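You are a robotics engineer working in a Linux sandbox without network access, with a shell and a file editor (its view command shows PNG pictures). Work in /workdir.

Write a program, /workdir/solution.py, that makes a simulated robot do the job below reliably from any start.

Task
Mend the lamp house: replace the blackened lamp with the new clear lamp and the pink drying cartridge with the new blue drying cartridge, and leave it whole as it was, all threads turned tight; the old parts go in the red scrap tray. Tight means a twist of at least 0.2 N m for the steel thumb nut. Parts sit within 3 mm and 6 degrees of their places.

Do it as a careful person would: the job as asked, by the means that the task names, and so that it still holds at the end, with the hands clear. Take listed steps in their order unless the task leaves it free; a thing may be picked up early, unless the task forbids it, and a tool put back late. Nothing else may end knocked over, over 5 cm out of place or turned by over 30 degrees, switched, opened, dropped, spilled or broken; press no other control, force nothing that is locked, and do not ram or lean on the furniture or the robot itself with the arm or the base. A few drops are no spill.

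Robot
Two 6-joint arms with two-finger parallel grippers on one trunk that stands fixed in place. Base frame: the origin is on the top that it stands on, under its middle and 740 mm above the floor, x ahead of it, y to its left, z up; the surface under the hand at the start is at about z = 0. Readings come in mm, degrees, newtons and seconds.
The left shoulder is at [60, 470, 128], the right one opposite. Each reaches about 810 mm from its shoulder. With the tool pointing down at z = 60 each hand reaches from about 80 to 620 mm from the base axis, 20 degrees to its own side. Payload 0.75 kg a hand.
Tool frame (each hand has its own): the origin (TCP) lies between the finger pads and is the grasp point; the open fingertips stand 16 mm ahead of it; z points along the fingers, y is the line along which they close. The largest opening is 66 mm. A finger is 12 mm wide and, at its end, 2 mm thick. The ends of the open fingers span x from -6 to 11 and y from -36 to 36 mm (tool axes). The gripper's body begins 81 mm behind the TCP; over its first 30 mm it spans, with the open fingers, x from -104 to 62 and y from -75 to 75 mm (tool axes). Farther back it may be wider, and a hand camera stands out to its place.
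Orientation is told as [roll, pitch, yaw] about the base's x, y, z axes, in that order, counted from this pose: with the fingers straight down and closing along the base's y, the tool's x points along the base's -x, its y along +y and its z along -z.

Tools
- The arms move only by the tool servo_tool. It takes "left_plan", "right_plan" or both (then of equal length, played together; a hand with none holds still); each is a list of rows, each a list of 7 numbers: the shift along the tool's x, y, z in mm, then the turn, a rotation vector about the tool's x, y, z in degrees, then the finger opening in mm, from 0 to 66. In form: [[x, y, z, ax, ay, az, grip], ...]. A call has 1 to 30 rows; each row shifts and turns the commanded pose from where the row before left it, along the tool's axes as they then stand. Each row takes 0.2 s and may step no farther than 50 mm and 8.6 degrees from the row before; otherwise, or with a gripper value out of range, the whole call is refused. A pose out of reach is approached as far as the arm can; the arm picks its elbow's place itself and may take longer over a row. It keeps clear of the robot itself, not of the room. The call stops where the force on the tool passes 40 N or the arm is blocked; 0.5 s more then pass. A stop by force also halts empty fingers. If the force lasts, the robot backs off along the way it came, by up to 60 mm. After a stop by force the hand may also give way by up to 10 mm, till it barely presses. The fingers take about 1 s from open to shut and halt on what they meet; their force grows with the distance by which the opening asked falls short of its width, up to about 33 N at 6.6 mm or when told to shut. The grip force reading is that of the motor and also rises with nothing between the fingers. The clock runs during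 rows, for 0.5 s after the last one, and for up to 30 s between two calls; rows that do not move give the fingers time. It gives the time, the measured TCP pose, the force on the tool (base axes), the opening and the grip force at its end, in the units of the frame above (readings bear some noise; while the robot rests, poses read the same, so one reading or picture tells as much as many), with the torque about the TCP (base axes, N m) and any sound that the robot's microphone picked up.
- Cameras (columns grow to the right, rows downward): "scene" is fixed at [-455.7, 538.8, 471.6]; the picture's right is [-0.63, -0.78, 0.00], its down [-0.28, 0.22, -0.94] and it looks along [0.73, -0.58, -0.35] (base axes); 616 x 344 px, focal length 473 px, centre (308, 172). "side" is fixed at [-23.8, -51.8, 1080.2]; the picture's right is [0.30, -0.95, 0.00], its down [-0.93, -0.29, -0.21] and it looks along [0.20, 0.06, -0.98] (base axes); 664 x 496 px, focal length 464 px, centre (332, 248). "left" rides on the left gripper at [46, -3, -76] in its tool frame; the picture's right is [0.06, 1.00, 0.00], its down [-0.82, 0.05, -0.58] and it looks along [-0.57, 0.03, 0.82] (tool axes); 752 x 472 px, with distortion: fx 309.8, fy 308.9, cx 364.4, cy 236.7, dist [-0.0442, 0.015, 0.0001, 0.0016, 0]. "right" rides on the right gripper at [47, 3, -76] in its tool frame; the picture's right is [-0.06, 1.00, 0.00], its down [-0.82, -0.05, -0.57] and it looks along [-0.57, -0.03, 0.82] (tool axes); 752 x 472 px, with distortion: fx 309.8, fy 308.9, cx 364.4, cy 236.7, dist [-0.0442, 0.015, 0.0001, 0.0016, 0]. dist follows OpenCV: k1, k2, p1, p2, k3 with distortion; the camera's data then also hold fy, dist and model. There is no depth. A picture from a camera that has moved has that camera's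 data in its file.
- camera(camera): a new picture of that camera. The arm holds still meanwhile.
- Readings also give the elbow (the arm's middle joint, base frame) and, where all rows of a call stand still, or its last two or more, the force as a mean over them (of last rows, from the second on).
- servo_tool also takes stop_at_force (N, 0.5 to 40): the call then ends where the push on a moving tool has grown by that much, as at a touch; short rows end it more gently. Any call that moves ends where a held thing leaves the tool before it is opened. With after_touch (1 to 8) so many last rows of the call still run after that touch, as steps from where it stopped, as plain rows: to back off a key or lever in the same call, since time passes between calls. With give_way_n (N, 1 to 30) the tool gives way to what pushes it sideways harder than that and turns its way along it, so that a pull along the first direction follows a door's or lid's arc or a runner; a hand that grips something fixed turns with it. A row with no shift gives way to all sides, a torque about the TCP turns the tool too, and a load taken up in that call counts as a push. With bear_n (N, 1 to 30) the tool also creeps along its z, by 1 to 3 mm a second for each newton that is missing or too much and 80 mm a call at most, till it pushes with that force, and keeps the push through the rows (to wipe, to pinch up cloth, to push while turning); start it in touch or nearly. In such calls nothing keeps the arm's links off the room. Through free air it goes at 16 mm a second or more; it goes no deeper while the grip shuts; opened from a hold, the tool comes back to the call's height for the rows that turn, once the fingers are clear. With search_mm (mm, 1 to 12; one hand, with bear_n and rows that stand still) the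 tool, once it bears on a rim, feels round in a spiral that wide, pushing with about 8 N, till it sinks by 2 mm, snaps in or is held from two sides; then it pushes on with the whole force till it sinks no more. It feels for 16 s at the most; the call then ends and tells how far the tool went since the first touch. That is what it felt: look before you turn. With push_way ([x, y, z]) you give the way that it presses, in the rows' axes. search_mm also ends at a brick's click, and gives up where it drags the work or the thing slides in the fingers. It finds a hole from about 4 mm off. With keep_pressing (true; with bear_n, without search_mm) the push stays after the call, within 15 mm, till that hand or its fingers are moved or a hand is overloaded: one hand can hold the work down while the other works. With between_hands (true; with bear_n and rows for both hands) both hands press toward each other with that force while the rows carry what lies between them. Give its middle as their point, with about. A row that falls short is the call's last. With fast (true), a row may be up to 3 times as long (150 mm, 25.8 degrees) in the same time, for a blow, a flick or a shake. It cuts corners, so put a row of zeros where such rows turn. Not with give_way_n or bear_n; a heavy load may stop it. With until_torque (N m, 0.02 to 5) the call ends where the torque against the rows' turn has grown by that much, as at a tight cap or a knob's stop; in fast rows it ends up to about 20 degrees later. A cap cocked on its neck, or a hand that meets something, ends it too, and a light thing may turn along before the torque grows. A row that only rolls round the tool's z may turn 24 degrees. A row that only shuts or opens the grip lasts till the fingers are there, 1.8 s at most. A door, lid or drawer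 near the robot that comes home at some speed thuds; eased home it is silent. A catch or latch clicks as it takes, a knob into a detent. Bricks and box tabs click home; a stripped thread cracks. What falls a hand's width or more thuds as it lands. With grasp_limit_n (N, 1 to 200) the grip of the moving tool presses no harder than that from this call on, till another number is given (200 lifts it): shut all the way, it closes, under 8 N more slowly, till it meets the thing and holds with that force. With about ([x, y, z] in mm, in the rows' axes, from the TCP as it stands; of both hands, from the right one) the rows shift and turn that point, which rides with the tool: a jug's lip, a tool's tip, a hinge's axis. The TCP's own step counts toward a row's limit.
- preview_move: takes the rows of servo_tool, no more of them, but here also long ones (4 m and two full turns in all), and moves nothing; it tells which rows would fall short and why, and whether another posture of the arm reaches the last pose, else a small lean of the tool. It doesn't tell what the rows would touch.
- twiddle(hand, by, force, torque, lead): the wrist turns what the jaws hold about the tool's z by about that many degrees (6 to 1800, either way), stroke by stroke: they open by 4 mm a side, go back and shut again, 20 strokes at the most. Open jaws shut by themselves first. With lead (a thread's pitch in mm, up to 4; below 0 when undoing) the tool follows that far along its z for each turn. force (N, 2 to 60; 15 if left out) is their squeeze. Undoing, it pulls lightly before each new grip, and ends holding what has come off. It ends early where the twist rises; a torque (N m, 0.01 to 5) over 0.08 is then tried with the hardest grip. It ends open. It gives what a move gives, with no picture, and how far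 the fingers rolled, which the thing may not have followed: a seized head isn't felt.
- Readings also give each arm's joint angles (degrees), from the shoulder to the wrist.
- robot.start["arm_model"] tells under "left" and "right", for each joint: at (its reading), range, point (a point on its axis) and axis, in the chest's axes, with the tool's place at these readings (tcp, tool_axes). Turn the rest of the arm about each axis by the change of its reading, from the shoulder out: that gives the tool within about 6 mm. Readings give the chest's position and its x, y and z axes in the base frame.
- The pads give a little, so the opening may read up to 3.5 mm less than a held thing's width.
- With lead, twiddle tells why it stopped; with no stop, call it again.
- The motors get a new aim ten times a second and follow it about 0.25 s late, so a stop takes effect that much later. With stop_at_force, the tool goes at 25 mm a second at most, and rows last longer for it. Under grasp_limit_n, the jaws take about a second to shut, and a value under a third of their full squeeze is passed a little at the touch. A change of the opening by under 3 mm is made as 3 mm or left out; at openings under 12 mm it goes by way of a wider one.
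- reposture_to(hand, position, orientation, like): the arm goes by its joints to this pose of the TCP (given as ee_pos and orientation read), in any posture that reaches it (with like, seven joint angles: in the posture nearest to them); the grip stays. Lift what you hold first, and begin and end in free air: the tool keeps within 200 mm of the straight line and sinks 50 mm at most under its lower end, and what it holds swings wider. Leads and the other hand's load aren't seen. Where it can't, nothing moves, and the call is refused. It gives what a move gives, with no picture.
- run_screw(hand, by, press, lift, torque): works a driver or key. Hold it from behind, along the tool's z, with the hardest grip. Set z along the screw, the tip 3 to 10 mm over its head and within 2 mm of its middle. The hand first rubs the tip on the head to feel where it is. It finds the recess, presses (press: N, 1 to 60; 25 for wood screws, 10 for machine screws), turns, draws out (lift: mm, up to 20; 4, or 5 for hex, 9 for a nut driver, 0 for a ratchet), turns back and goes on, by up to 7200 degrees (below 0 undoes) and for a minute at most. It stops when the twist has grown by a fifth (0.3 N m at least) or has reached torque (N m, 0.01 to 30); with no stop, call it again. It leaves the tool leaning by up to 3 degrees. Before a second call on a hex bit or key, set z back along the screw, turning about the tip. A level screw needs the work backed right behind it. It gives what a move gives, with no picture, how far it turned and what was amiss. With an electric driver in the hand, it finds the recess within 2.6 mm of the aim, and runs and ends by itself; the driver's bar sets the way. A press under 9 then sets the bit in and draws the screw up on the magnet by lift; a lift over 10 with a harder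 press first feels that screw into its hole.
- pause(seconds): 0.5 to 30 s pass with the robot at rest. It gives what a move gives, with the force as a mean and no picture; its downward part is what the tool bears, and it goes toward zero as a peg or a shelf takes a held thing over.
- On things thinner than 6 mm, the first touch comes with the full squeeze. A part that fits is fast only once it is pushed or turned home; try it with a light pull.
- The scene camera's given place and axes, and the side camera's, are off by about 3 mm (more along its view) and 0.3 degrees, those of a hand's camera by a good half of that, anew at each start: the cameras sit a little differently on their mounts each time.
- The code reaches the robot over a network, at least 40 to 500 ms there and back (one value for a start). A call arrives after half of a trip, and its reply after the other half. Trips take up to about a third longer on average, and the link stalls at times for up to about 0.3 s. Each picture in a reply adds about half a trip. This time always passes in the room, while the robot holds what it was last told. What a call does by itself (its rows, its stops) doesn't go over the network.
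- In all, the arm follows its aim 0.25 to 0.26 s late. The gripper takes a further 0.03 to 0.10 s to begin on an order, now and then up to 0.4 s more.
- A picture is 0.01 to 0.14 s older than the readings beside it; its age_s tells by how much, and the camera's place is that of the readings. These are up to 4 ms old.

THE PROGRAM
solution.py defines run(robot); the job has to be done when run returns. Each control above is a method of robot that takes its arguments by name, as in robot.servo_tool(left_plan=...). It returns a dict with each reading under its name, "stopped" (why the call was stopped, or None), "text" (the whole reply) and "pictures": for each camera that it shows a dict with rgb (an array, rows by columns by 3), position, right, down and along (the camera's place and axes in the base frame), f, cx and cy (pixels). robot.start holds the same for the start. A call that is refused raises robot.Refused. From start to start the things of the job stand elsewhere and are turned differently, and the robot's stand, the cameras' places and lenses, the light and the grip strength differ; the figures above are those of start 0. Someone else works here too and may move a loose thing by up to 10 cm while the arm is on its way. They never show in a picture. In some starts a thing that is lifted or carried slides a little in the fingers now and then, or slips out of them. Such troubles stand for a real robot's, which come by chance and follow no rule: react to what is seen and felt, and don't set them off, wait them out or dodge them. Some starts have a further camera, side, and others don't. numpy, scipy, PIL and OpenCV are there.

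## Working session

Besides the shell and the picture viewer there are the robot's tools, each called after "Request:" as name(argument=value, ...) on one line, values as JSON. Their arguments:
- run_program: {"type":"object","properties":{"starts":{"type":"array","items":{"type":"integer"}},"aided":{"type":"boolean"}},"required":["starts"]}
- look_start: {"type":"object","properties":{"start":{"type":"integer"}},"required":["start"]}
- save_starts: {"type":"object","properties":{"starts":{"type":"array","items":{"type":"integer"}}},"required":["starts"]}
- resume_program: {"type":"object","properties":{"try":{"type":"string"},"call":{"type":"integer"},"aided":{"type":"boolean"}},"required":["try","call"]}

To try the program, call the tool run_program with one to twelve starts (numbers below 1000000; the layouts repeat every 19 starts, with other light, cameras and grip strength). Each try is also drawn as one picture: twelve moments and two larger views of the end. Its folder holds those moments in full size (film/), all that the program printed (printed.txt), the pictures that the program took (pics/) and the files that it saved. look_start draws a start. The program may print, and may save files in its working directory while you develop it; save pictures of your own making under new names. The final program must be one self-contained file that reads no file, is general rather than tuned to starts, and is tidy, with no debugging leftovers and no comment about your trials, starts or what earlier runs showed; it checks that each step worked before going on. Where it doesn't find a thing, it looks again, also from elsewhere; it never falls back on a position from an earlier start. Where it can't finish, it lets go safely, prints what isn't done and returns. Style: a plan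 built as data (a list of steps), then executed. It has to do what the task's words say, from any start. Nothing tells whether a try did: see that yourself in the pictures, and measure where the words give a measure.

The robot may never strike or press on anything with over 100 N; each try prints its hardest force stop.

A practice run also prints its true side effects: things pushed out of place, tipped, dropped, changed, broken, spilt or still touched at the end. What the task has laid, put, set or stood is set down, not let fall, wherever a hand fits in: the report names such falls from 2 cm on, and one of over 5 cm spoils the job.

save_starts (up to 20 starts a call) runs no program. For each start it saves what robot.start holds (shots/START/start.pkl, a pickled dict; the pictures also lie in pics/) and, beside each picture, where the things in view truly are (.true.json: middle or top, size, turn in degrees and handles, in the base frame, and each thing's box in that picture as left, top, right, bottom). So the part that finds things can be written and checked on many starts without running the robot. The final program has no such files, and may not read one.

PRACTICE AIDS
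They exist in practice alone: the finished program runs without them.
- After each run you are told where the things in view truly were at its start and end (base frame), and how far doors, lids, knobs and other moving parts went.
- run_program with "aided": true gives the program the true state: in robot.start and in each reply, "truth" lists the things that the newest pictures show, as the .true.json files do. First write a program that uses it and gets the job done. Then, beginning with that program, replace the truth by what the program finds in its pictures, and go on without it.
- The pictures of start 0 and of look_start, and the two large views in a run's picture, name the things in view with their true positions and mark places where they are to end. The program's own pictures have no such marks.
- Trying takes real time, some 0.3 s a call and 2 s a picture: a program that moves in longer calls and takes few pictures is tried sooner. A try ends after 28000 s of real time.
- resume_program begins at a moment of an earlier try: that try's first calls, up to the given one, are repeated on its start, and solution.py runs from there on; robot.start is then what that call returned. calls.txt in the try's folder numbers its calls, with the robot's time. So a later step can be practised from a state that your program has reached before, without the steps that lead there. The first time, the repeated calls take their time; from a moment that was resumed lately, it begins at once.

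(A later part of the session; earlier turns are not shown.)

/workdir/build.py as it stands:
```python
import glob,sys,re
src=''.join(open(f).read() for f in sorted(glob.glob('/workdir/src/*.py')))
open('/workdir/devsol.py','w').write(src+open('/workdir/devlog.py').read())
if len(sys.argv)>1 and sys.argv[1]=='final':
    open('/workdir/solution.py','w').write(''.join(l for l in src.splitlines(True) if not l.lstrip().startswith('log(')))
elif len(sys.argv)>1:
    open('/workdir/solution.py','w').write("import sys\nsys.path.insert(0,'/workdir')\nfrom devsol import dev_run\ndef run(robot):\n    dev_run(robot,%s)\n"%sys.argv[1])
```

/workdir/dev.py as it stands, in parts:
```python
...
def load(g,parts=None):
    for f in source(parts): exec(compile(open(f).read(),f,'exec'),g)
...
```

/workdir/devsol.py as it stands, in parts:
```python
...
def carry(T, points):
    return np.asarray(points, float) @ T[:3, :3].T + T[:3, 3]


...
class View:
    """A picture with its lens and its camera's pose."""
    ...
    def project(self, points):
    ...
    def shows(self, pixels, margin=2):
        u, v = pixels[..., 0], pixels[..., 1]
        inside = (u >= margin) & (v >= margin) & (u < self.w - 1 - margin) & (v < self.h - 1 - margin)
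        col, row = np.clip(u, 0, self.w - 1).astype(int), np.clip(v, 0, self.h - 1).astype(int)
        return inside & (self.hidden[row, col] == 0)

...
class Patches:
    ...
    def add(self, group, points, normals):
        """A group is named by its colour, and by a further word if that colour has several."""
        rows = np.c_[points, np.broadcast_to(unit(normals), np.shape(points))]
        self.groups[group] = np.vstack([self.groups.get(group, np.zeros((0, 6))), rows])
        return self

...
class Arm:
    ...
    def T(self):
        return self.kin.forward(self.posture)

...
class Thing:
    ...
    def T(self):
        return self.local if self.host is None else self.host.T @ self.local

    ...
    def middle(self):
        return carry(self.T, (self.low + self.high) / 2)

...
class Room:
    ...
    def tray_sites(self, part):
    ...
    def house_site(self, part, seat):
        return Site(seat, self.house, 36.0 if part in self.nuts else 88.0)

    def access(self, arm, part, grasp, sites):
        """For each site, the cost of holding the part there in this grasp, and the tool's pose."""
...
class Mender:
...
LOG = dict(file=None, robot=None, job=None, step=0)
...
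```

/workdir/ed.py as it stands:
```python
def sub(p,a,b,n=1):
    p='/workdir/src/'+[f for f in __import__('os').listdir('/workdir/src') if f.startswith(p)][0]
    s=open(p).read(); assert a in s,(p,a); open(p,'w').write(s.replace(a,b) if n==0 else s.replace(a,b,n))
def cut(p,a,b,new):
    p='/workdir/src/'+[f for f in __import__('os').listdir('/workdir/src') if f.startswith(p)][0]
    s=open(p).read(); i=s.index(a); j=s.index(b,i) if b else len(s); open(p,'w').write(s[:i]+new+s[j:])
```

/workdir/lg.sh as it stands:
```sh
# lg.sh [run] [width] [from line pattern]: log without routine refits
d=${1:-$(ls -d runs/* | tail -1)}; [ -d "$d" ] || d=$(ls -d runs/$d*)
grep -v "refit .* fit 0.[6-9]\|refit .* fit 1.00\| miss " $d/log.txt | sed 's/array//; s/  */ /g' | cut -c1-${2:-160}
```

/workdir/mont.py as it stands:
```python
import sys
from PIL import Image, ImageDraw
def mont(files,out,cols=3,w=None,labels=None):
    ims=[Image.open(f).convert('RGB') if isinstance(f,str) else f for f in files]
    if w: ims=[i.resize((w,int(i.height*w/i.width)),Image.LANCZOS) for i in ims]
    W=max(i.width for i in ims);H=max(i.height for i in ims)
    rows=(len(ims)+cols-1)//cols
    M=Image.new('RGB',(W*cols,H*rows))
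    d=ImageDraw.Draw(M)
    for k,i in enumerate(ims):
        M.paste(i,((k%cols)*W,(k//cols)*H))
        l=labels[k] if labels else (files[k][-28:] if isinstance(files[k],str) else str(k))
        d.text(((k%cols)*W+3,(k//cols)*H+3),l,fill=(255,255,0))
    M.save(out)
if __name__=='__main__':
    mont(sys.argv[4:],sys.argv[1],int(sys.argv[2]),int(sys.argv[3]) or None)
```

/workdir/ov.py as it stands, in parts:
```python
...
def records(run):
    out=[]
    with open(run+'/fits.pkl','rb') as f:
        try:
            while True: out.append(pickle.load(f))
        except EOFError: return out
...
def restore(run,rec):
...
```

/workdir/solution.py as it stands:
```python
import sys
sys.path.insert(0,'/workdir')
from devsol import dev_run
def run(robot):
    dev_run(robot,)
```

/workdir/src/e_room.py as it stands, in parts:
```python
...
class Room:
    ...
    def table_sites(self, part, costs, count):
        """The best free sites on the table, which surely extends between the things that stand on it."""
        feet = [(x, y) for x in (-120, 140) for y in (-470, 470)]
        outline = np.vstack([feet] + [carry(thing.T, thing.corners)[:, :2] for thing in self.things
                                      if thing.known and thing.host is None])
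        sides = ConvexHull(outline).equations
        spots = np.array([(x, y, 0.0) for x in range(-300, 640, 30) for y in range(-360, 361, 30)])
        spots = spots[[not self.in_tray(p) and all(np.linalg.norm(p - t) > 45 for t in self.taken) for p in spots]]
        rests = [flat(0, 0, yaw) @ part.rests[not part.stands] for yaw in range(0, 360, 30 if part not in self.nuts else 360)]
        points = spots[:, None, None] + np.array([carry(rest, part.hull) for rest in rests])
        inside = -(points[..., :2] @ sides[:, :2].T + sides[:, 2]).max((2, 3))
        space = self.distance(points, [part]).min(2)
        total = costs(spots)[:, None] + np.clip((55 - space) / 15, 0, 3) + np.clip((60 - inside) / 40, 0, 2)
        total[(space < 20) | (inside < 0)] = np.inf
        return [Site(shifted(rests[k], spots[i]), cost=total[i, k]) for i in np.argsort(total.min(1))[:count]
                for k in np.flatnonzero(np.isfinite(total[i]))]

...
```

```bash
cd /workdir && bash lg.sh runs/039_start12 170 | sed -n '/STEP 5/,/STEP 8/p' | grep -v "stroke" | head -50; echo ......; bash lg.sh runs/039_start12 170 | sed -n '/STEP 10/,$p' | head -40
```

```text
[29|037] STEP 5 take off a thumb nut cpu 15 wall 84
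[31|039] plan thumb nut left g0 c0.0->[240. 270. 0.] 2.97
[35|045] refit clear lamp fit 0.00/0 [0. 0. 0.] [0. 0. 0.] @[211.2 -27. 14.5] T:err[ 0.4 -6. 0.5] tilt 90.0/92
[35|045] approach 5.73 6.94
[40|050] grip thumb nut 24.50
[48|060] grip thumb nut 24.50
[60|075] grip thumb nut 24.80
[69|086] grip thumb nut 24.50
[79|098] grip thumb nut 24.50
[92|113] grip thumb nut 24.50
[105|128] grip thumb nut 24.50
[107|128] tug 29.87 p[133.4 88.3 153.2] w24.5 F[-0.2 -1.2 -3.5] M[-0.09, -0.01, -0.03] 
[109|134] in hand thumb nut fit 0.68/68 [-0.1 0. -0.1] [ 0. 0. -0.] @[133.3 84.8 172. ] T:err[-4.7 -0.1 -0.5] tilt 0.4/0
[111|137] in hand thumb nut fit 0.58/58 [ 0.3 0.1 -0.7] [-0.1 -0.5 -0. ] @[237.2 267.5 47.3] T:err[-5.8 0.7 -0.2] tilt 1.3/1
[114|137] set down thumb nut -0.90 p[243. 267.7 21.6] w24.5 F[0.5 0.6 8.3] M[0.08, 0.13, 0.07] 
[118|144] STEP 6 take off a thumb nut cpu 24 wall 279
[120|146] plan thumb nut left g0 c0.0->[-90. 120. 0.] 3.60
[122|148] approach 4.08 4.66
[127|153] grip thumb nut 25.00
[134|161] grip thumb nut 24.50
[141|169] grip thumb nut 24.50
[150|179] grip thumb nut 24.20
[157|186] grip thumb nut 24.20
[168|199] grip thumb nut 24.20
[177|209] grip thumb nut 24.80
[179|209] tug 20.14 p[171.4 174.9 145.8] w24.5 F[ 0.9 0. -4.6] M[-0.08, -0.03, 0.0] 
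[181|214] in hand thumb nut fit 0.62/63 [ 0.2 0.1 -0.2] [-0. 0.4 0. ] @[170.8 172.4 160.4] T:err[-6.1 0.3 -0.1] tilt 0.4/1
[184|218] in hand thumb nut fit 0.53/54 [ 0.4 -0. -0.2] [ 0. -2.5 -0. ] @[-85.6 115.1 46.8] T:err[-5.6 -2.5 0.3] tilt 2.7/0
[186|218] set down thumb nut -0.03 p[-91.2 116.9 24.3] w24.5 F[3.7 4.9 3.7] M[-0.11, -0.02, 0.07] 
[188|218] ! heard: thud, thud 
[190|224] refit thumb nut fit 0.14/20 [ 4.6 -4.1 0.2] [-0. 0. 0.] @[-95.6 117.5 0.2]
[190|224] refit thumb nut fit 0.21/30 [-21.8 -19.8 -0.1] [-0. -0. 0.] @[-96. 148.2 -0.1]
[190|224] search thumb nut 0 [-92.5 126.4 47.5] 0.71
[190|224] refit thumb nut fit 0.14/20 [ 3.9 8.4 -0.2] [-0. 0. 0.] @[-96.1 135. -0.2]
[190|224] search thumb nut 1 [-96.9 143. 21.9] 0.71
[190|224] refit thumb nut fit 0.18/27 [-0.1 -4.9 6.8] [-11.8 0. -0. ] @[-100.3 146.9 12.6]
[190|224] search thumb nut 0 [-91.8 103.2 47.2] 0.65
[190|224] refit thumb nut fit 0.14/21 [ 6.6 11.3 -0.1] [-0. 0. -0.] @[-95.6 115.7 -0.1]
[190|224] search thumb nut 1 [-95.6 171.9 332.5] 0.71
[190|224] refit thumb nut fit 0.18/22 [-0.1 1.9 5.1] [3. 0. 0.] @[-99.4 171.7 12.6]
[190|224] search thumb nut 0 [-104. 82. 5.2] 0.60
[190|224] refit thumb nut fit 0.13/19 [ 8.7 5.7 -0.2] [-0. 0. -0.] @[-95.9 88.5 -0.2]
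[190|224] search thumb nut 1 [-95.5 81.1 134.8] 0.60
[190|224] refit thumb nut fit 0.10/16 [ 0.1 -1. -1.6] [-1.4 0. -0. ] @[-89.1 73.2 12.8]
[190|224] search thumb nut 0 [-96.7 54. 213.2] 0.47
[190|224] refit thumb nut fit 0.07/10 [ -8.4 -13.1 -0.5] [ 0. -0. -0.] @[-96.8 69.5 -0.5]
[190|224] search thumb nut 1 [-94.8 56.5 83.2] 0.51
[190|224] refit thumb nut fit 0.08/12 [ 0.9 -8.6 -9.6] [7.1 0. 0. ] @[-105.5 39.6 13.6]
[190|224] HITCH the thumb nut is not where it was
[192|226] search thumb nut 1 [-205. -76.1 35.4] 0.84
......
[271|306] STEP 10 fit the clear lamp cpu 117 wall 693
[273|314] plan clear lamp right g46 c0.7->[158. 144. 31.]H 5.51
[278|319] refit clear lamp fit 0.42/133 [ 0.6 -2. -2.4] [-0.1 -0.2 0. ] @[210.1 -24.1 15.1] T:err[-0.7 -3.1 1.1] tilt 90.2/92
[278|319] refit clear lamp fit 0.41/131 [ 0.5 -2.1 -2.7] [-0.1 -0.2 -0. ] @[209.9 -23.9 15. ] T:err[-0.9 -2.9 0.9] tilt 90.2/92
[278|319] search clear lamp 0 [ 141.1 -143.8 125.2] -0.12
[278|319] search clear lamp 1 [ 128.2 -120.4 60.2] 0.26
[278|319] HITCH the clear lamp is not where it was
[280|321] search clear lamp 1 [230.5 -18.9 42.8] 0.65
[282|323] search clear lamp 0 [ 108.3 -143.1 290.4] 0.30
[282|323] search clear lamp 1 [ 119.5 -107.6 64.7] 0.24
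[284|325] search clear lamp 0 [ 119.4 -143.9 101.6] 0.29
[284|325] search clear lamp 1 [ 128.5 -119.3 87.2] 0.28
[286|327] search clear lamp 0 [ 140. -265. 0.] -0.25
[286|327] search clear lamp 1 [ 121.6 -212. 210.8] 0.21
[288|329] search clear lamp 0 [ 4.4 -277.6 272.9] 0.24
[288|329] search clear lamp 1 [ 11. -252.2 105.8] 0.29
[291|332] search clear lamp 0 [194.4 -44.7 244. ] 0.19
[291|332] search clear lamp 1 [230. -18.7 23.3] 0.49
[291|332] refit clear lamp fit 0.37/127 [-0.1 0.8 0.3] [-6.4 0. 0. ] @[204.9 -30.4 14.4] T:err[-3.3 12.8 0.4] tilt 90.0/92
[291|332] search clear lamp 0 [194.4 -44.7 244. ] 0.19
[291|332] search clear lamp 1 [187.2 -10.8 139.8] 0.23
[293|334] search clear lamp 0 [213.7 -33. 203.7] 0.48
[293|334] refit clear lamp fit 0.32/103 [-3.3 -4.7 0. ] [-0.1 0.1 -0. ] @[214.8 -27.3 0. ] T:err[-20.3 7.6 14. ] tilt 0.1/92
[293|334] search clear lamp 1 [191.2 -45.2 221.4] 0.51
[293|334] refit clear lamp fit 0.38/68 [ -0.7 0.5 -16.8] [6.6 0. 0. ] @[224.4 -15.1 13.8] T:err[-29.3 -1. -0.2] tilt 90.0/92
[293|334] search clear lamp 0 [ 10.1 252.7 16.3] 0.20
[293|334] search clear lamp 1 [182.7 -24.7 169.4] 0.43
[293|334] refit clear lamp fit 0.24/73 [ 0.2 6. -13.2] [-5.5 0.1 0. ] @[224.3 -26.4 14.7] T:err[-37.6 16.4 0.7] tilt 89.9/92
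[293|334] search clear lamp 0 [ 10.1 252.7 16.3] 0.20
[293|334] search clear lamp 1 [209.1 -59.6 263.4] 0.42
[296|338] search clear lamp 0 [213.6 -37.5 285.5] -0.12
[296|338] search clear lamp 1 [ 104.4 -163. 188.1] 0.17
[298|340] search clear lamp 0 None 0.00
[298|340] search clear lamp 1 None 0.00
[300|342] search clear lamp 0 [ 32.3 -179.5 221.8] 0.36
[300|342] search clear lamp 1 [ 59.7 -236.4 343.3] 0.38
[303|345] search clear lamp 0 None 0.00
[303|345] search clear lamp 1 None 0.00
[305|347] search clear lamp 0 None 0.00
[305|347] search clear lamp 1 None 0.00
```

View /workdir/runs/039_start12/film.png

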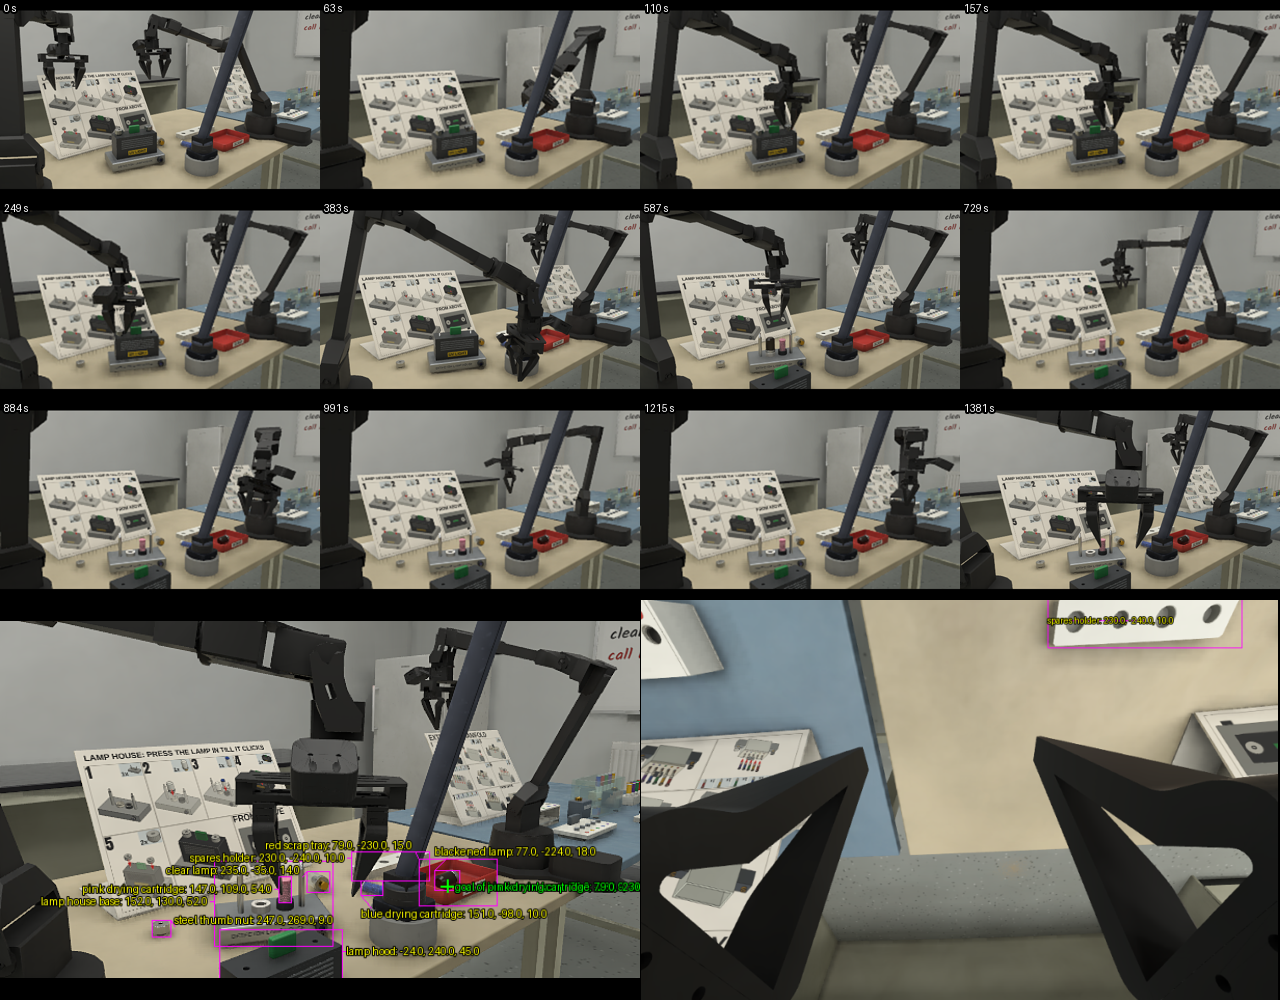

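```bash
cd /workdir && cat > /tmp/tab.py <<'EOF'
import sys; sys.path.insert(0,'/workdir')
from devsol import *
import pickle
from mont import mont
ims=[]
for s in range(19):
    st=pickle.load(open(f'shots/{s}/start.pkl','rb'))
    v=View(st['pictures']['side'])
    xs=np.arange(750,-550,-5.); ys=np.arange(650,-650,-5.)
    P=np.array([[(x,y,0) for y in ys] for x in xs])
    uv=v.project(P).astype(np.float32)
    im=cv2.remap(v.rgb,uv[...,0],uv[...,1],cv2.INTER_LINEAR)
    for x in (0,-100): im[int((750-x)/5),::3]=(255,0,0)
    for y in (-360,360): im[::3,int((650-y)/5)]=(255,0,0)
    ims.append(im)
mont(ims,'v/a.png',5,labels=[str(i) for i in range(19)])
EOF
python3 /tmp/tab.py
```

```text
Traceback (most recent call last):
  File "/tmp/tab.py", line 16, in <module>
    mont(ims,'v/a.png',5,labels=[str(i) for i in range(19)])
    ~~~~^^^^^^^^^^^^^^^^^^^^^^^^^^^^^^^^^^^^^^^^^^^^^^^^^^^^
  File "/workdir/mont.py", line 6, in mont
    W=max(i.width for i in ims);H=max(i.height for i in ims)
  File "/workdir/mont.py", line 6, in <genexpr>
    W=max(i.width for i in ims);H=max(i.height for i in ims)
          ^^^^^^^
AttributeError: 'numpy.ndarray' object has no attribute 'width'
```

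View /workdir/v/a.png

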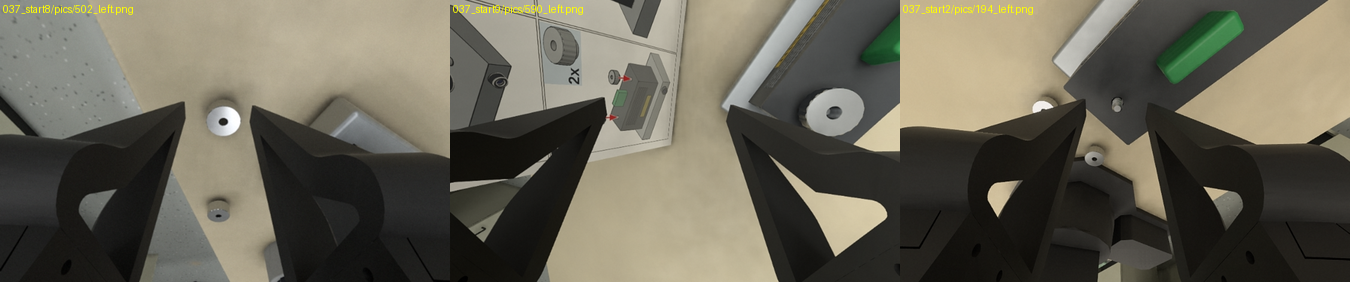

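```bash
cd /workdir && sed -i 's/ims.append(im)/from PIL import Image; ims.append(Image.fromarray(im))/' /tmp/tab.py && python3 /tmp/tab.py
```

```text
(no output)
```

View /workdir/v/a.png

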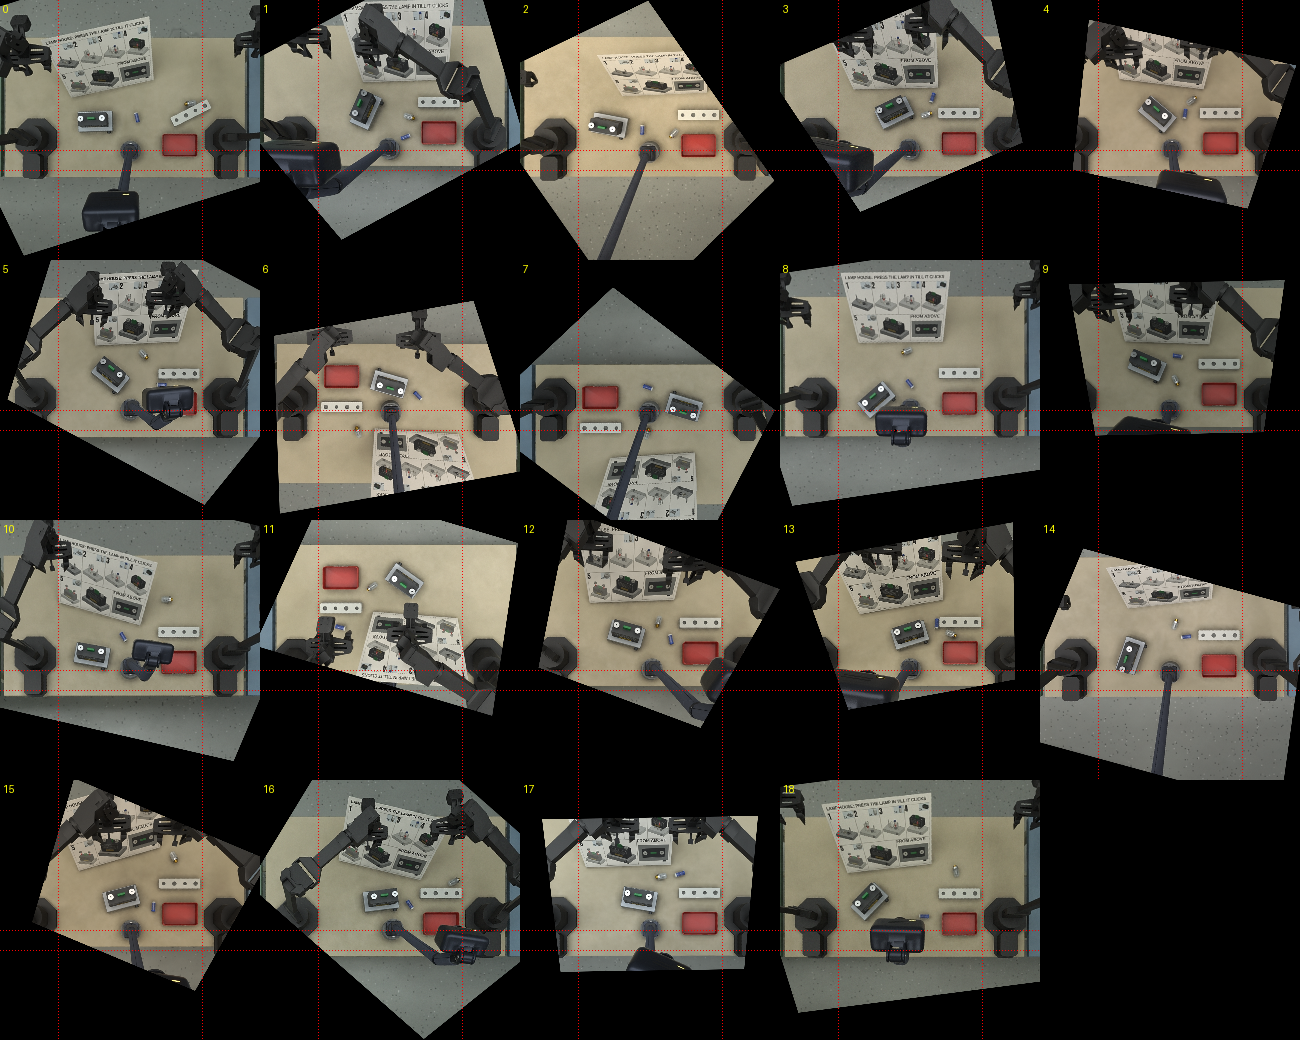

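```bash
cd /workdir && python3 - <<'EOF'
from ed import *
sub('e','for x in (-120, 140) for y in (-470, 470)','for x in (-55, 170) for y in (-470, 470)')
EOF
bash lg.sh runs/039_start6 170 | sed -n '/STEP 10/,$p' | grep -v "search clear lamp . None" | head -24; cat dev.py | head -40
```

```text
[225|255] STEP 10 fit the clear lamp cpu 39 wall 508
[227|264] plan clear lamp left g90 c1.3->[-62. 180. 14.] 17.33
[229|266] refit clear lamp fit 0.53/189 [-2.7 7.5 11.8] [11.9 -0. 0. ] @[-89.2 172.4 11.8] T:err[-10.8 2.8 -2.2] tilt 90.0/92
[229|266] approach 33.16 2.84
[238|274] grip clear lamp 26.40
[240|277] in hand clear lamp fit 0.61/182 [0. 0.1 0.5] [-0.2 -0.6 -0. ] @[-88.3 177.1 54.8] T:err[-10.9 4.2 -2.1] tilt 92.0/92
[242|279] in hand clear lamp fit 0.65/196 [0.5 0.1 0.1] [ 0.1 -0.6 0. ] @[-65.3 178.7 63. ] T:err[-11.3 3.6 -1.2] tilt 90.5/90
[244|279] set down clear lamp -0.99 p[-92.9 179.5 19.4] w26.4 F[ 0.3 -0.9 6. ] M[0.12, -0.24, -0.01] 
[250|288] plan clear lamp left g38 c0.9->[120. -4. 30.]H 5.11
[252|290] approach 25.54 7.06
[255|293] refit clear lamp fit 0.58/186 [-2.9 0.1 0.8] [ 0.2 -0.6 0. ] @[-62.1 180.4 11.6] T:err[-10.1 4.6 -2.7] tilt 90.6/92
[261|299] refit clear lamp fit 0.43/115 [-1.7 -0.3 2.1] [-0.5 -0.7 -0. ] @[-64.2 180.2 12.8] T:err[-12.2 4.6 -1.6] tilt 90.7/92
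[261|299] refit clear lamp fit 0.45/121 [-1.9 -0.6 2.7] [-1. -0.2 0. ] @[-64.8 179.8 12.6] T:err[-12.8 4.5 -1.5] tilt 90.2/92
[261|299] search clear lamp 1 [-72.8 188.7 230. ] 0.32
[261|299] HITCH the clear lamp is not where it was
[263|301] search clear lamp 1 [-77.6 161.2 201.9] 1.13
[265|303] search clear lamp 0 [-58.3 181.8 240.6] -0.15
[265|303] search clear lamp 1 [-41. 177.3 3.2] 0.16
[267|305] search clear lamp 0 [-57.1 179.3 327.6] -0.18
[267|305] search clear lamp 1 [-41.4 177.6 4.6] 0.15
[269|307] search clear lamp 0 [-56.5 170.2 121.4] 0.49
[269|307] refit clear lamp fit 0.25/53 [11.6 15.3 -0.8] [-0.1 0.1 0. ] @[-75.6 172.1 -0.8] T:err[ 4.3 -3.9 13.2] tilt 0.1/92
[269|307] search clear lamp 1 [-51.3 160.1 316.5] 0.35
[269|307] search clear lamp 0 [-70. 190. 80.] -0.25
import json,pickle,glob,sys,os
import numpy as np, cv2
from PIL import Image
def load_pic(path):
    d=json.load(open(path[:-4]+'.json')); d['rgb']=np.array(Image.open(path).convert('RGB')); return d
def source(parts=None):
    fs=sorted(glob.glob('/workdir/src/*.py'))
    if parts: fs=[f for f in fs if os.path.basename(f)[0] in parts]
    return fs
def load(g,parts=None):
    for f in source(parts): exec(compile(open(f).read(),f,'exec'),g)
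def draw(view,items,scale=2,crop=None,g=None):
    """items: list of (shape,T)"""
    im=cv2.resize(view.rgb,None,fx=scale,fy=scale,interpolation=cv2.INTER_CUBIC)
    if view.hidden.any():
        cs,_=cv2.findContours(cv2.resize(view.hidden,None,fx=scale,fy=scale,interpolation=cv2.INTER_NEAREST),cv2.RETR_LIST,cv2.CHAIN_APPROX_SIMPLE)
        cv2.drawContours(im,cs,-1,(0,160,255),1)
    for k,(shape,T) in enumerate(items):
        _,at,n,t=shape.edges(view,T)
        for a in at:
            q=(a+0.5)*scale-0.5
            cv2.circle(im,(int(round(q[0])),int(round(q[1]))),1,[(255,0,0),(255,255,0),(0,255,255),(255,0,255)][k%4],-1)
    im=Image.fromarray(im)
    return im.crop([int(c*scale) for c in crop]) if crop else im
from mont import mont
def bundle(g,make,p,obs,sig,reaches=(6,4,3,2,2),psig=None,verbose=True):
    """obs: list of dict(view,T,guess,group,arg). make(p,arg)->shape. Poses shared per group."""
    from scipy.spatial import cKDTree
    p=np.array(p,float); p0=p.copy(); n=len(p); psig=np.ones(n)*3 if psig is None else np.array(psig,float)
    groups=sorted({o['group'] for o in obs},key=str); gi={k:i for i,k in enumerate(groups)}
    Ts={o['group']:o['T'] for o in obs}; G={o['group']:o.get('guess',o['T']) for o in obs}
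    for reach in reaches:
        N=np.zeros((n+6*len(groups),)*2); b=np.zeros(len(N)); allm=[]
        for o in obs:
            v=o['view'];T=Ts[o['group']]
            _,at,nr,tones=make(p,o.get('arg')).edges(v,T)
            off,st=g['nearest_edges'](v,at,nr,tones,reach); goal=at+nr*off[:,None]
            def res(pp,TT):
                _,a2,n2,t2=make(pp,o.get('arg')).edges(v,TT)
                _,i=cKDTree(np.c_[a2,n2*20,t2*50]).query(np.c_[at,nr*20,tones*50])
```

```bash
cd /workdir && S=1 python3 ov.py 039_start12 319:0 332:0 && python3 - <<'EOF'
from PIL import Image
im=Image.open('/workdir/v/a.png'); print(im.size)
EOF
```

```text
(1504, 472)
```

View /workdir/v/a.png

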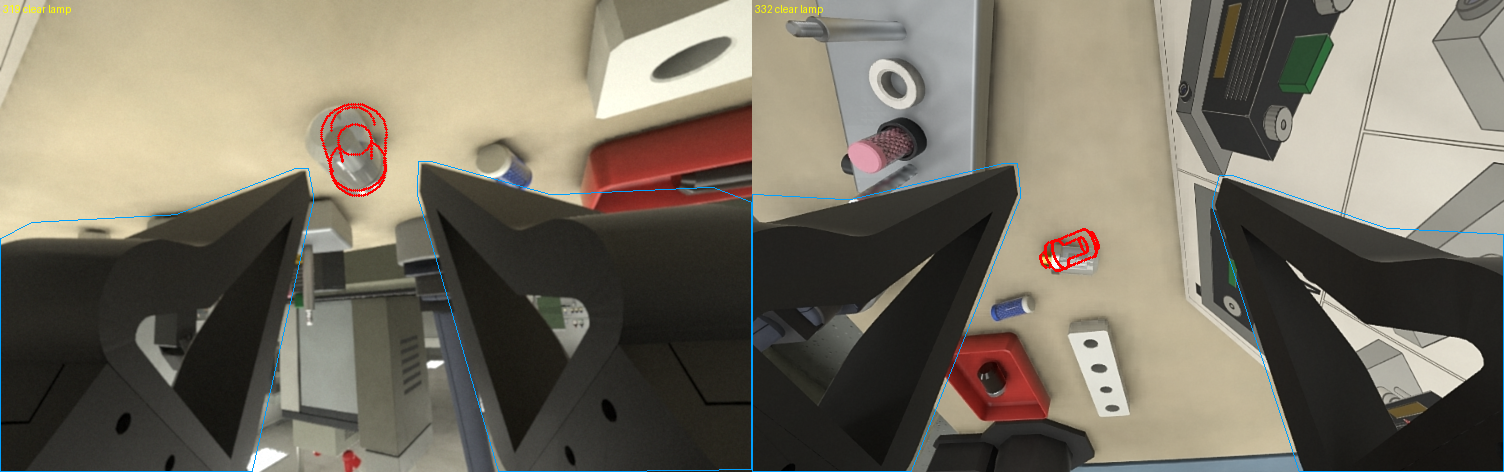

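```bash
cd /workdir && cat > lampset.py <<'EOF'
"""collect all logged fits of a name -> crops"""
from ov import *
import sys
name=sys.argv[1]; tag=sys.argv[2]; ims=[];labels=[]
for run in sorted(glob.glob('runs/03[79]_*')):
    if not os.path.exists(run+'/fits.pkl'): continue
    seen=set(); n=0
    for rec in records(run):
        if rec['name']==name and rec['tag']==tag and rec['pic'] not in seen and n<int(sys.argv[3]):
            job,arm,view,thing=restore(run,rec)
            c=view.project(carry(rec['fit'],Z*thing.high[2]/2))
            if not view.shows(c,20): continue
            seen.add(rec['pic']); n+=1
            d=np.linalg.norm(carry(rec['fit'],Z*28)-view.eye); h=310*42/d
            im=Image.fromarray(view.rgb).crop((c[0]-h,c[1]-h,c[0]+h,c[1]+h)).resize((190,190),Image.BICUBIC)
            ims.append(im); labels.append(run[6:8]+'s'+run[14:]+':'+rec['pic'])
mont(ims[:35],'v/a.png',7,labels=labels[:35])
EOF
sed -i '2i from PIL import Image' lampset.py; python3 lampset.py "clear lamp" refit 4
```

```text
(no output)
```

View /workdir/v/a.png

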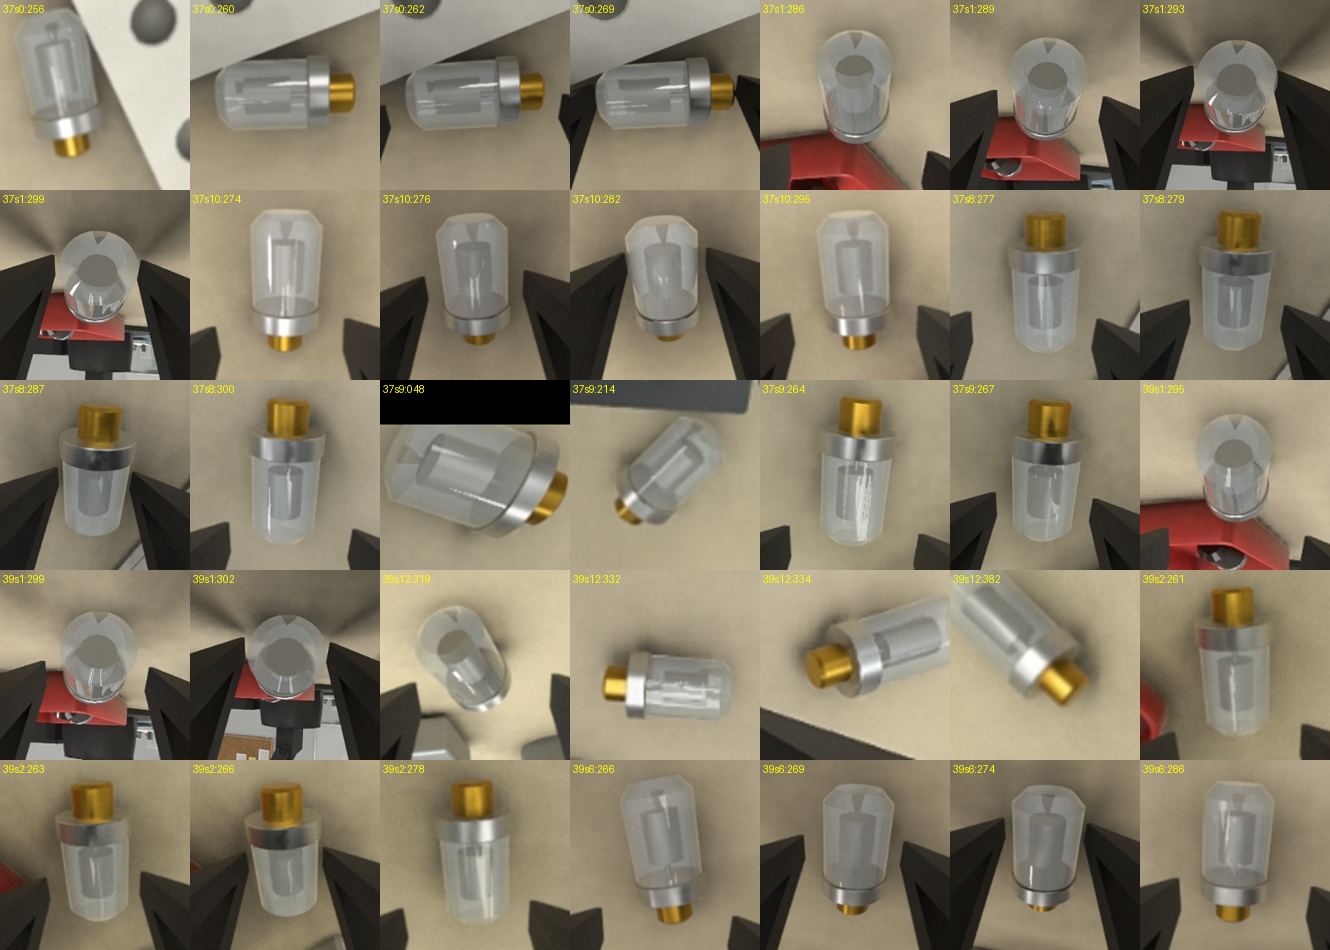

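```bash
cd /workdir && cat > st.py <<'EOF'
from devsol import *
import glob,sys
def load(run,name):
    f=sorted(glob.glob('/workdir/runs/%s*/state_*_%s.pkl'%(run,name)),key=lambda f:int(f.split('state_')[1].split('_')[0]))[-1]
    n,first,job=pickle.load(open(f,'rb'))
    class R: start = pickle.load(open('/workdir/shots/0/start.pkl', 'rb'))
    new = Mender(R)
    for a, b in [(job, new), (job.eyes, new.eyes), (job.room, new.room), *zip(job.arms, new.arms), *zip(job.room.things, new.room.things)]:
        for k, v in b.__dict__.items():
            if k not in a.__dict__ or k in ('shape', 'grasps', 'patches', 'fixed', 'rests', 'width') and not isinstance(a, Arm): setattr(a, k, v)
    LOG['echo']=True
    return job
EOF
python3 build.py; cat > /tmp/d.py <<'EOF'
import sys; sys.path.insert(0,'/workdir')
from st import *
for run in ('039_start9','039_start7'):
    job=load(run,'step11'); room=job.room; part=room.old_cartridge
    print(run,[(t.name,t.middle.round(),t.floor) for t in room.things if t.known and t.floor])
    sites=room.tray_sites(part); print(len(sites),'tray sites')
    for arm in room.arms:
        ok=[(round(np.degrees(np.arccos(-g.T[2,2]))),round(g.cost,1),round(room.access(arm,part,g,[room.house_site(part,part.local)])[0][0],1)) for g in part.grasps if g.cost<3]
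        print(arm.side,[o for o in ok if np.isfinite(o[2])])
        if sites: print('  tray',[(round(np.degrees(np.arccos(-g.T[2,2]))),round(g.cost,1),round(room.access(arm,part,g,sites)[0].min(),1)) for g in part.grasps if g.cost<3])
EOF
python3 /tmp/d.py 2>&1 | sed 's/np.float64//g'
```

```text
039_start9 [('blackened lamp', array([  81., -237.,   21.]), 4.0)]
4 tray sites
left [(38, 0.9, (2.8)), (38, 0.2, (4.9)), (46, 0.7, (5.2)), (46, 0.0, (6.3)), (55, 1.0, (6.5)), (55, 0.3, (8.0)), (66, 1.3, (9.0)), (66, 0.6, (5.6))]
  tray [(38, 0.9, (inf)), (38, 0.2, (inf)), (46, 0.7, (inf)), (46, 0.0, (inf)), (55, 1.0, (inf)), (55, 0.3, (inf)), (66, 1.3, (inf)), (66, 0.6, (inf)), (90, 1.3, (inf)), (90, 0.6, (inf))]
right [(38, 0.9, (2.8)), (38, 0.2, (4.2)), (46, 0.7, (5.4)), (46, 0.0, (5.5)), (55, 1.0, (8.1)), (55, 0.3, (6.5)), (66, 0.6, (9.9))]
  tray [(38, 0.9, (inf)), (38, 0.2, (inf)), (46, 0.7, (inf)), (46, 0.0, (inf)), (55, 1.0, (inf)), (55, 0.3, (inf)), (66, 1.3, (inf)), (66, 0.6, (inf)), (90, 1.3, (inf)), (90, 0.6, (inf))]
039_start7 [('blackened lamp', array([ 67., 242.,  20.]), 4.0)]
4 tray sites
left [(38, 0.9, (4.0)), (38, 0.2, (4.9)), (46, 0.7, (6.1)), (46, 0.0, (6.1))]
  tray [(38, 0.9, (inf)), (38, 0.2, (inf)), (46, 0.7, (inf)), (46, 0.0, (inf)), (55, 1.0, (inf)), (55, 0.3, (inf)), (66, 1.3, (inf)), (66, 0.6, (inf)), (90, 1.3, (inf)), (90, 0.6, (inf))]
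right [(38, 0.9, (3.7)), (38, 0.2, (6.3)), (46, 0.7, (5.6)), (46, 0.0, (6.3)), (55, 1.0, (5.1)), (55, 0.3, (8.9)), (66, 1.3, (5.3)), (66, 0.6, (4.9))]
  tray [(38, 0.9, (inf)), (38, 0.2, (inf)), (46, 0.7, (inf)), (46, 0.0, (inf)), (55, 1.0, (inf)), (55, 0.3, (inf)), (66, 1.3, (inf)), (66, 0.6, (inf)), (90, 1.3, (inf)), (90, 0.6, (inf))]
```

```bash
cd /workdir && cat t3.py; cat all3.sh; ls shots/0 shots/0/pics; python3 -c "
import json;d=json.load(open('shots/11/pics/'+[f for f in __import__('os').listdir('shots/11/pics') if 'side.true' in f][0]));print(json.dumps(d)[:1500])"
```

```text
# offline planner test
from devsol import *
import sys
def sim(s,echo=False):
    st=pickle.load(open(f'shots/{s}/start.pkl','rb'))
    class R: start=st
    m=Mender(R); room=m.room; LOG['echo']=echo
    for th,T in zip(room.things,pickle.load(open(f'v/lay{s}.pkl','rb'))): th.put(T)
    if s==11: room.new_cartridge.put(flat(222,245,-103)@room.new_cartridge.rests[1])
    for th in (room.new_lamp,room.new_cartridge):
        if th.resting()[0]==0: th.put(flat(*th.resting()[1])@th.rests[1])
    import dev; tr=dev.truths(s)
    for th,n in ((room.new_lamp,'clear lamp'),(room.new_cartridge,'blue drying cartridge'),(room.holder,'spares holder')):
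        way,pl=th.resting()
        if n in tr:
            yaw=tr[n]['yaw']; pl[:2]=tr[n]['centre'][:2]; pl[2]=min((yaw+k*90 for k in range(-4,5)),key=lambda y:abs(y-pl[2])); th.put(flat(*pl)@th.rests[way])
    for a in m.arms: a.read=a.home
    out=[]; rows=[0]
    def travel(arm,T):
        for o in m.arms:
            if o is not arm and gap(o.T,o.home)[0]>50: rows[0]+=len(room.route(o,o.home)); o.read=o.home
        rows[0]+=len(room.route(arm,T)); arm.read=T
    def pick(arm,part,grasp,tool):
        arm.grip=arm.width=grasp.opening; part.grasp=grasp
        travel(arm,tool@pose((0,0,-65))); lift=room.house_site(part,part.local).lift if part.host else 45
        if part in room.nuts and part.host:
            sw=m.sweep(part.T)
            if sw[1]-sw[0]<330: out.append(str(sw))
        arm.read=shifted(tool,Z*lift); part.put(inv(grasp.T),arm); part.floor=0
        out.append('%s%d%s'%(arm.side[0],round(np.degrees(np.arccos(-grasp.T[2,2]))),'*'*int(grasp.cost//3)+('u' if grasp.T[2,0]>.1 else '')))
    def place(arm,part,site,target):
        T=target@inv(part.local); travel(arm,shifted(T,Z*site.lift)); arm.read=T@pose((0,0,-65))
        if site.host: part.put(inv(site.host.T)@site.T,site.host)
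        else: part.put(target); part.floor=site.floor
        if not site.host: out[-1]+='%s(%d,%d)'%('S' if target[2,2]>.7 else 'L',*target[:2,3]) if not site.floor else ('T' if target[2,2]<.7 else 'Ts')
    m.pick,m.place,m.eyes.refresh=pick,place,lambda:0; m.tighten=m.press_home=lambda p:0
    t0=time.time(); m.hand=min(m.arms,key=lambda arm: np.linalg.norm(arm.kin.shoulder - room.house.middle)- 0.2 * np.linalg.norm(arm.kin.shoulder - room.tray.middle))
    if s==11: room.house.put(shifted(room.house.T,(-50,-50,0)))
    for k,(name,f,*a) in enumerate(m.steps()):
        if f in(m.set_aside,m.scrap,m.fit):
            try: f(*a); out.append('|')
            except Hitch as h: out.append('FAIL %s: %s'%(name,h)); break
    print(s,' '.join(out),'rows',rows[0],'%ds'%(time.time()-t0),flush=True)
for s in sys.argv[1].split(','): sim(int(s),len(sys.argv)>2)
(timeout 550 python3 t3.py 0,1,2,3,4,5,6,7,8,9 > v/o1.txt 2>&1 &) ; timeout 550 python3 t3.py 10,11,12,13,14,15,16,17,18 > v/o2.txt 2>&1; while pgrep -f "t3.py 0,1" >/dev/null; do sleep 2; done; cat v/o1.txt v/o2.txt
shots/0:
pics
start.pkl

shots/0/pics:
000_left.json
000_left.png
000_left.true.json
000_right.json
000_right.png
000_right.true.json
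000_scene.json
000_scene.png
000_scene.true.json
000_side.json
000_side.png
000_side.true.json
{"time_s": 0.0, "things": [{"name": "lamp house base", "centre": [459.0, -74.0, 52.0], "size": [170.0, 110.0, 105.0], "yaw": 55.0, "tilt": 0, "foot_top_z": [0.0, 105.0], "box": [268, 229, 387, 324]}, {"name": "lamp hood", "centre": [455.0, -71.0, 75.0], "size": [130.0, 58.0, 90.0], "yaw": 55.0, "tilt": 0, "foot_top_z": [30.0, 120.0], "box": [280, 232, 375, 302]}, {"name": "blue drying cartridge", "centre": [222.0, 245.0, 10.0], "size": [20.0, 20.0, 48.0], "yaw": -103.0, "tilt": 90, "foot_top_z": [0.0, 20.0], "box": [448, 95, 478, 108]}, {"name": "clear lamp", "centre": [424.0, 88.0, 14.0], "size": [30.0, 30.0, 56.0], "yaw": 28.0, "tilt": 92, "foot_top_z": [-4.0, 33.0], "box": [400, 215, 428, 247]}, {"name": "steel thumb nut", "centre": [427.0, -110.0, 104.0], "size": [26.0, 26.0, 17.0], "yaw": 55.0, "tilt": 0, "foot_top_z": [96.0, 113.0], "box": [288, 242, 306, 260]}, {"name": "steel thumb nut", "centre": [483.0, -32.0, 104.0], "size": [26.0, 26.0, 17.0], "yaw": 55.0, "tilt": 0, "foot_top_z": [96.0, 113.0], "box": [349, 262, 367, 281]}, {"name": "lamp scrap", "top": [470.0, 240.0, 4.0], "size": [164.0, 104.0], "yaw": 90.0}, {"name": "leaflet", "centre": [186.0, -118.0, 133.0], "size": [420.0, 193.0, 265.0], "yaw": 86.0, "tilt": 0, "foot_top_z": [0.0, 265.0], "box": [81, 0, 389, 213]}, {"name": "spares holder", "centre": [320.0, 240.0, 10.0], "size": [201.0, 48.0, 19.0], "yaw": 90.0, "tilt": 0, "foot_top_z": [0.0, 19.0], "box": [419, 122, 540, 181]}, {"name": "red scrap tray",
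```

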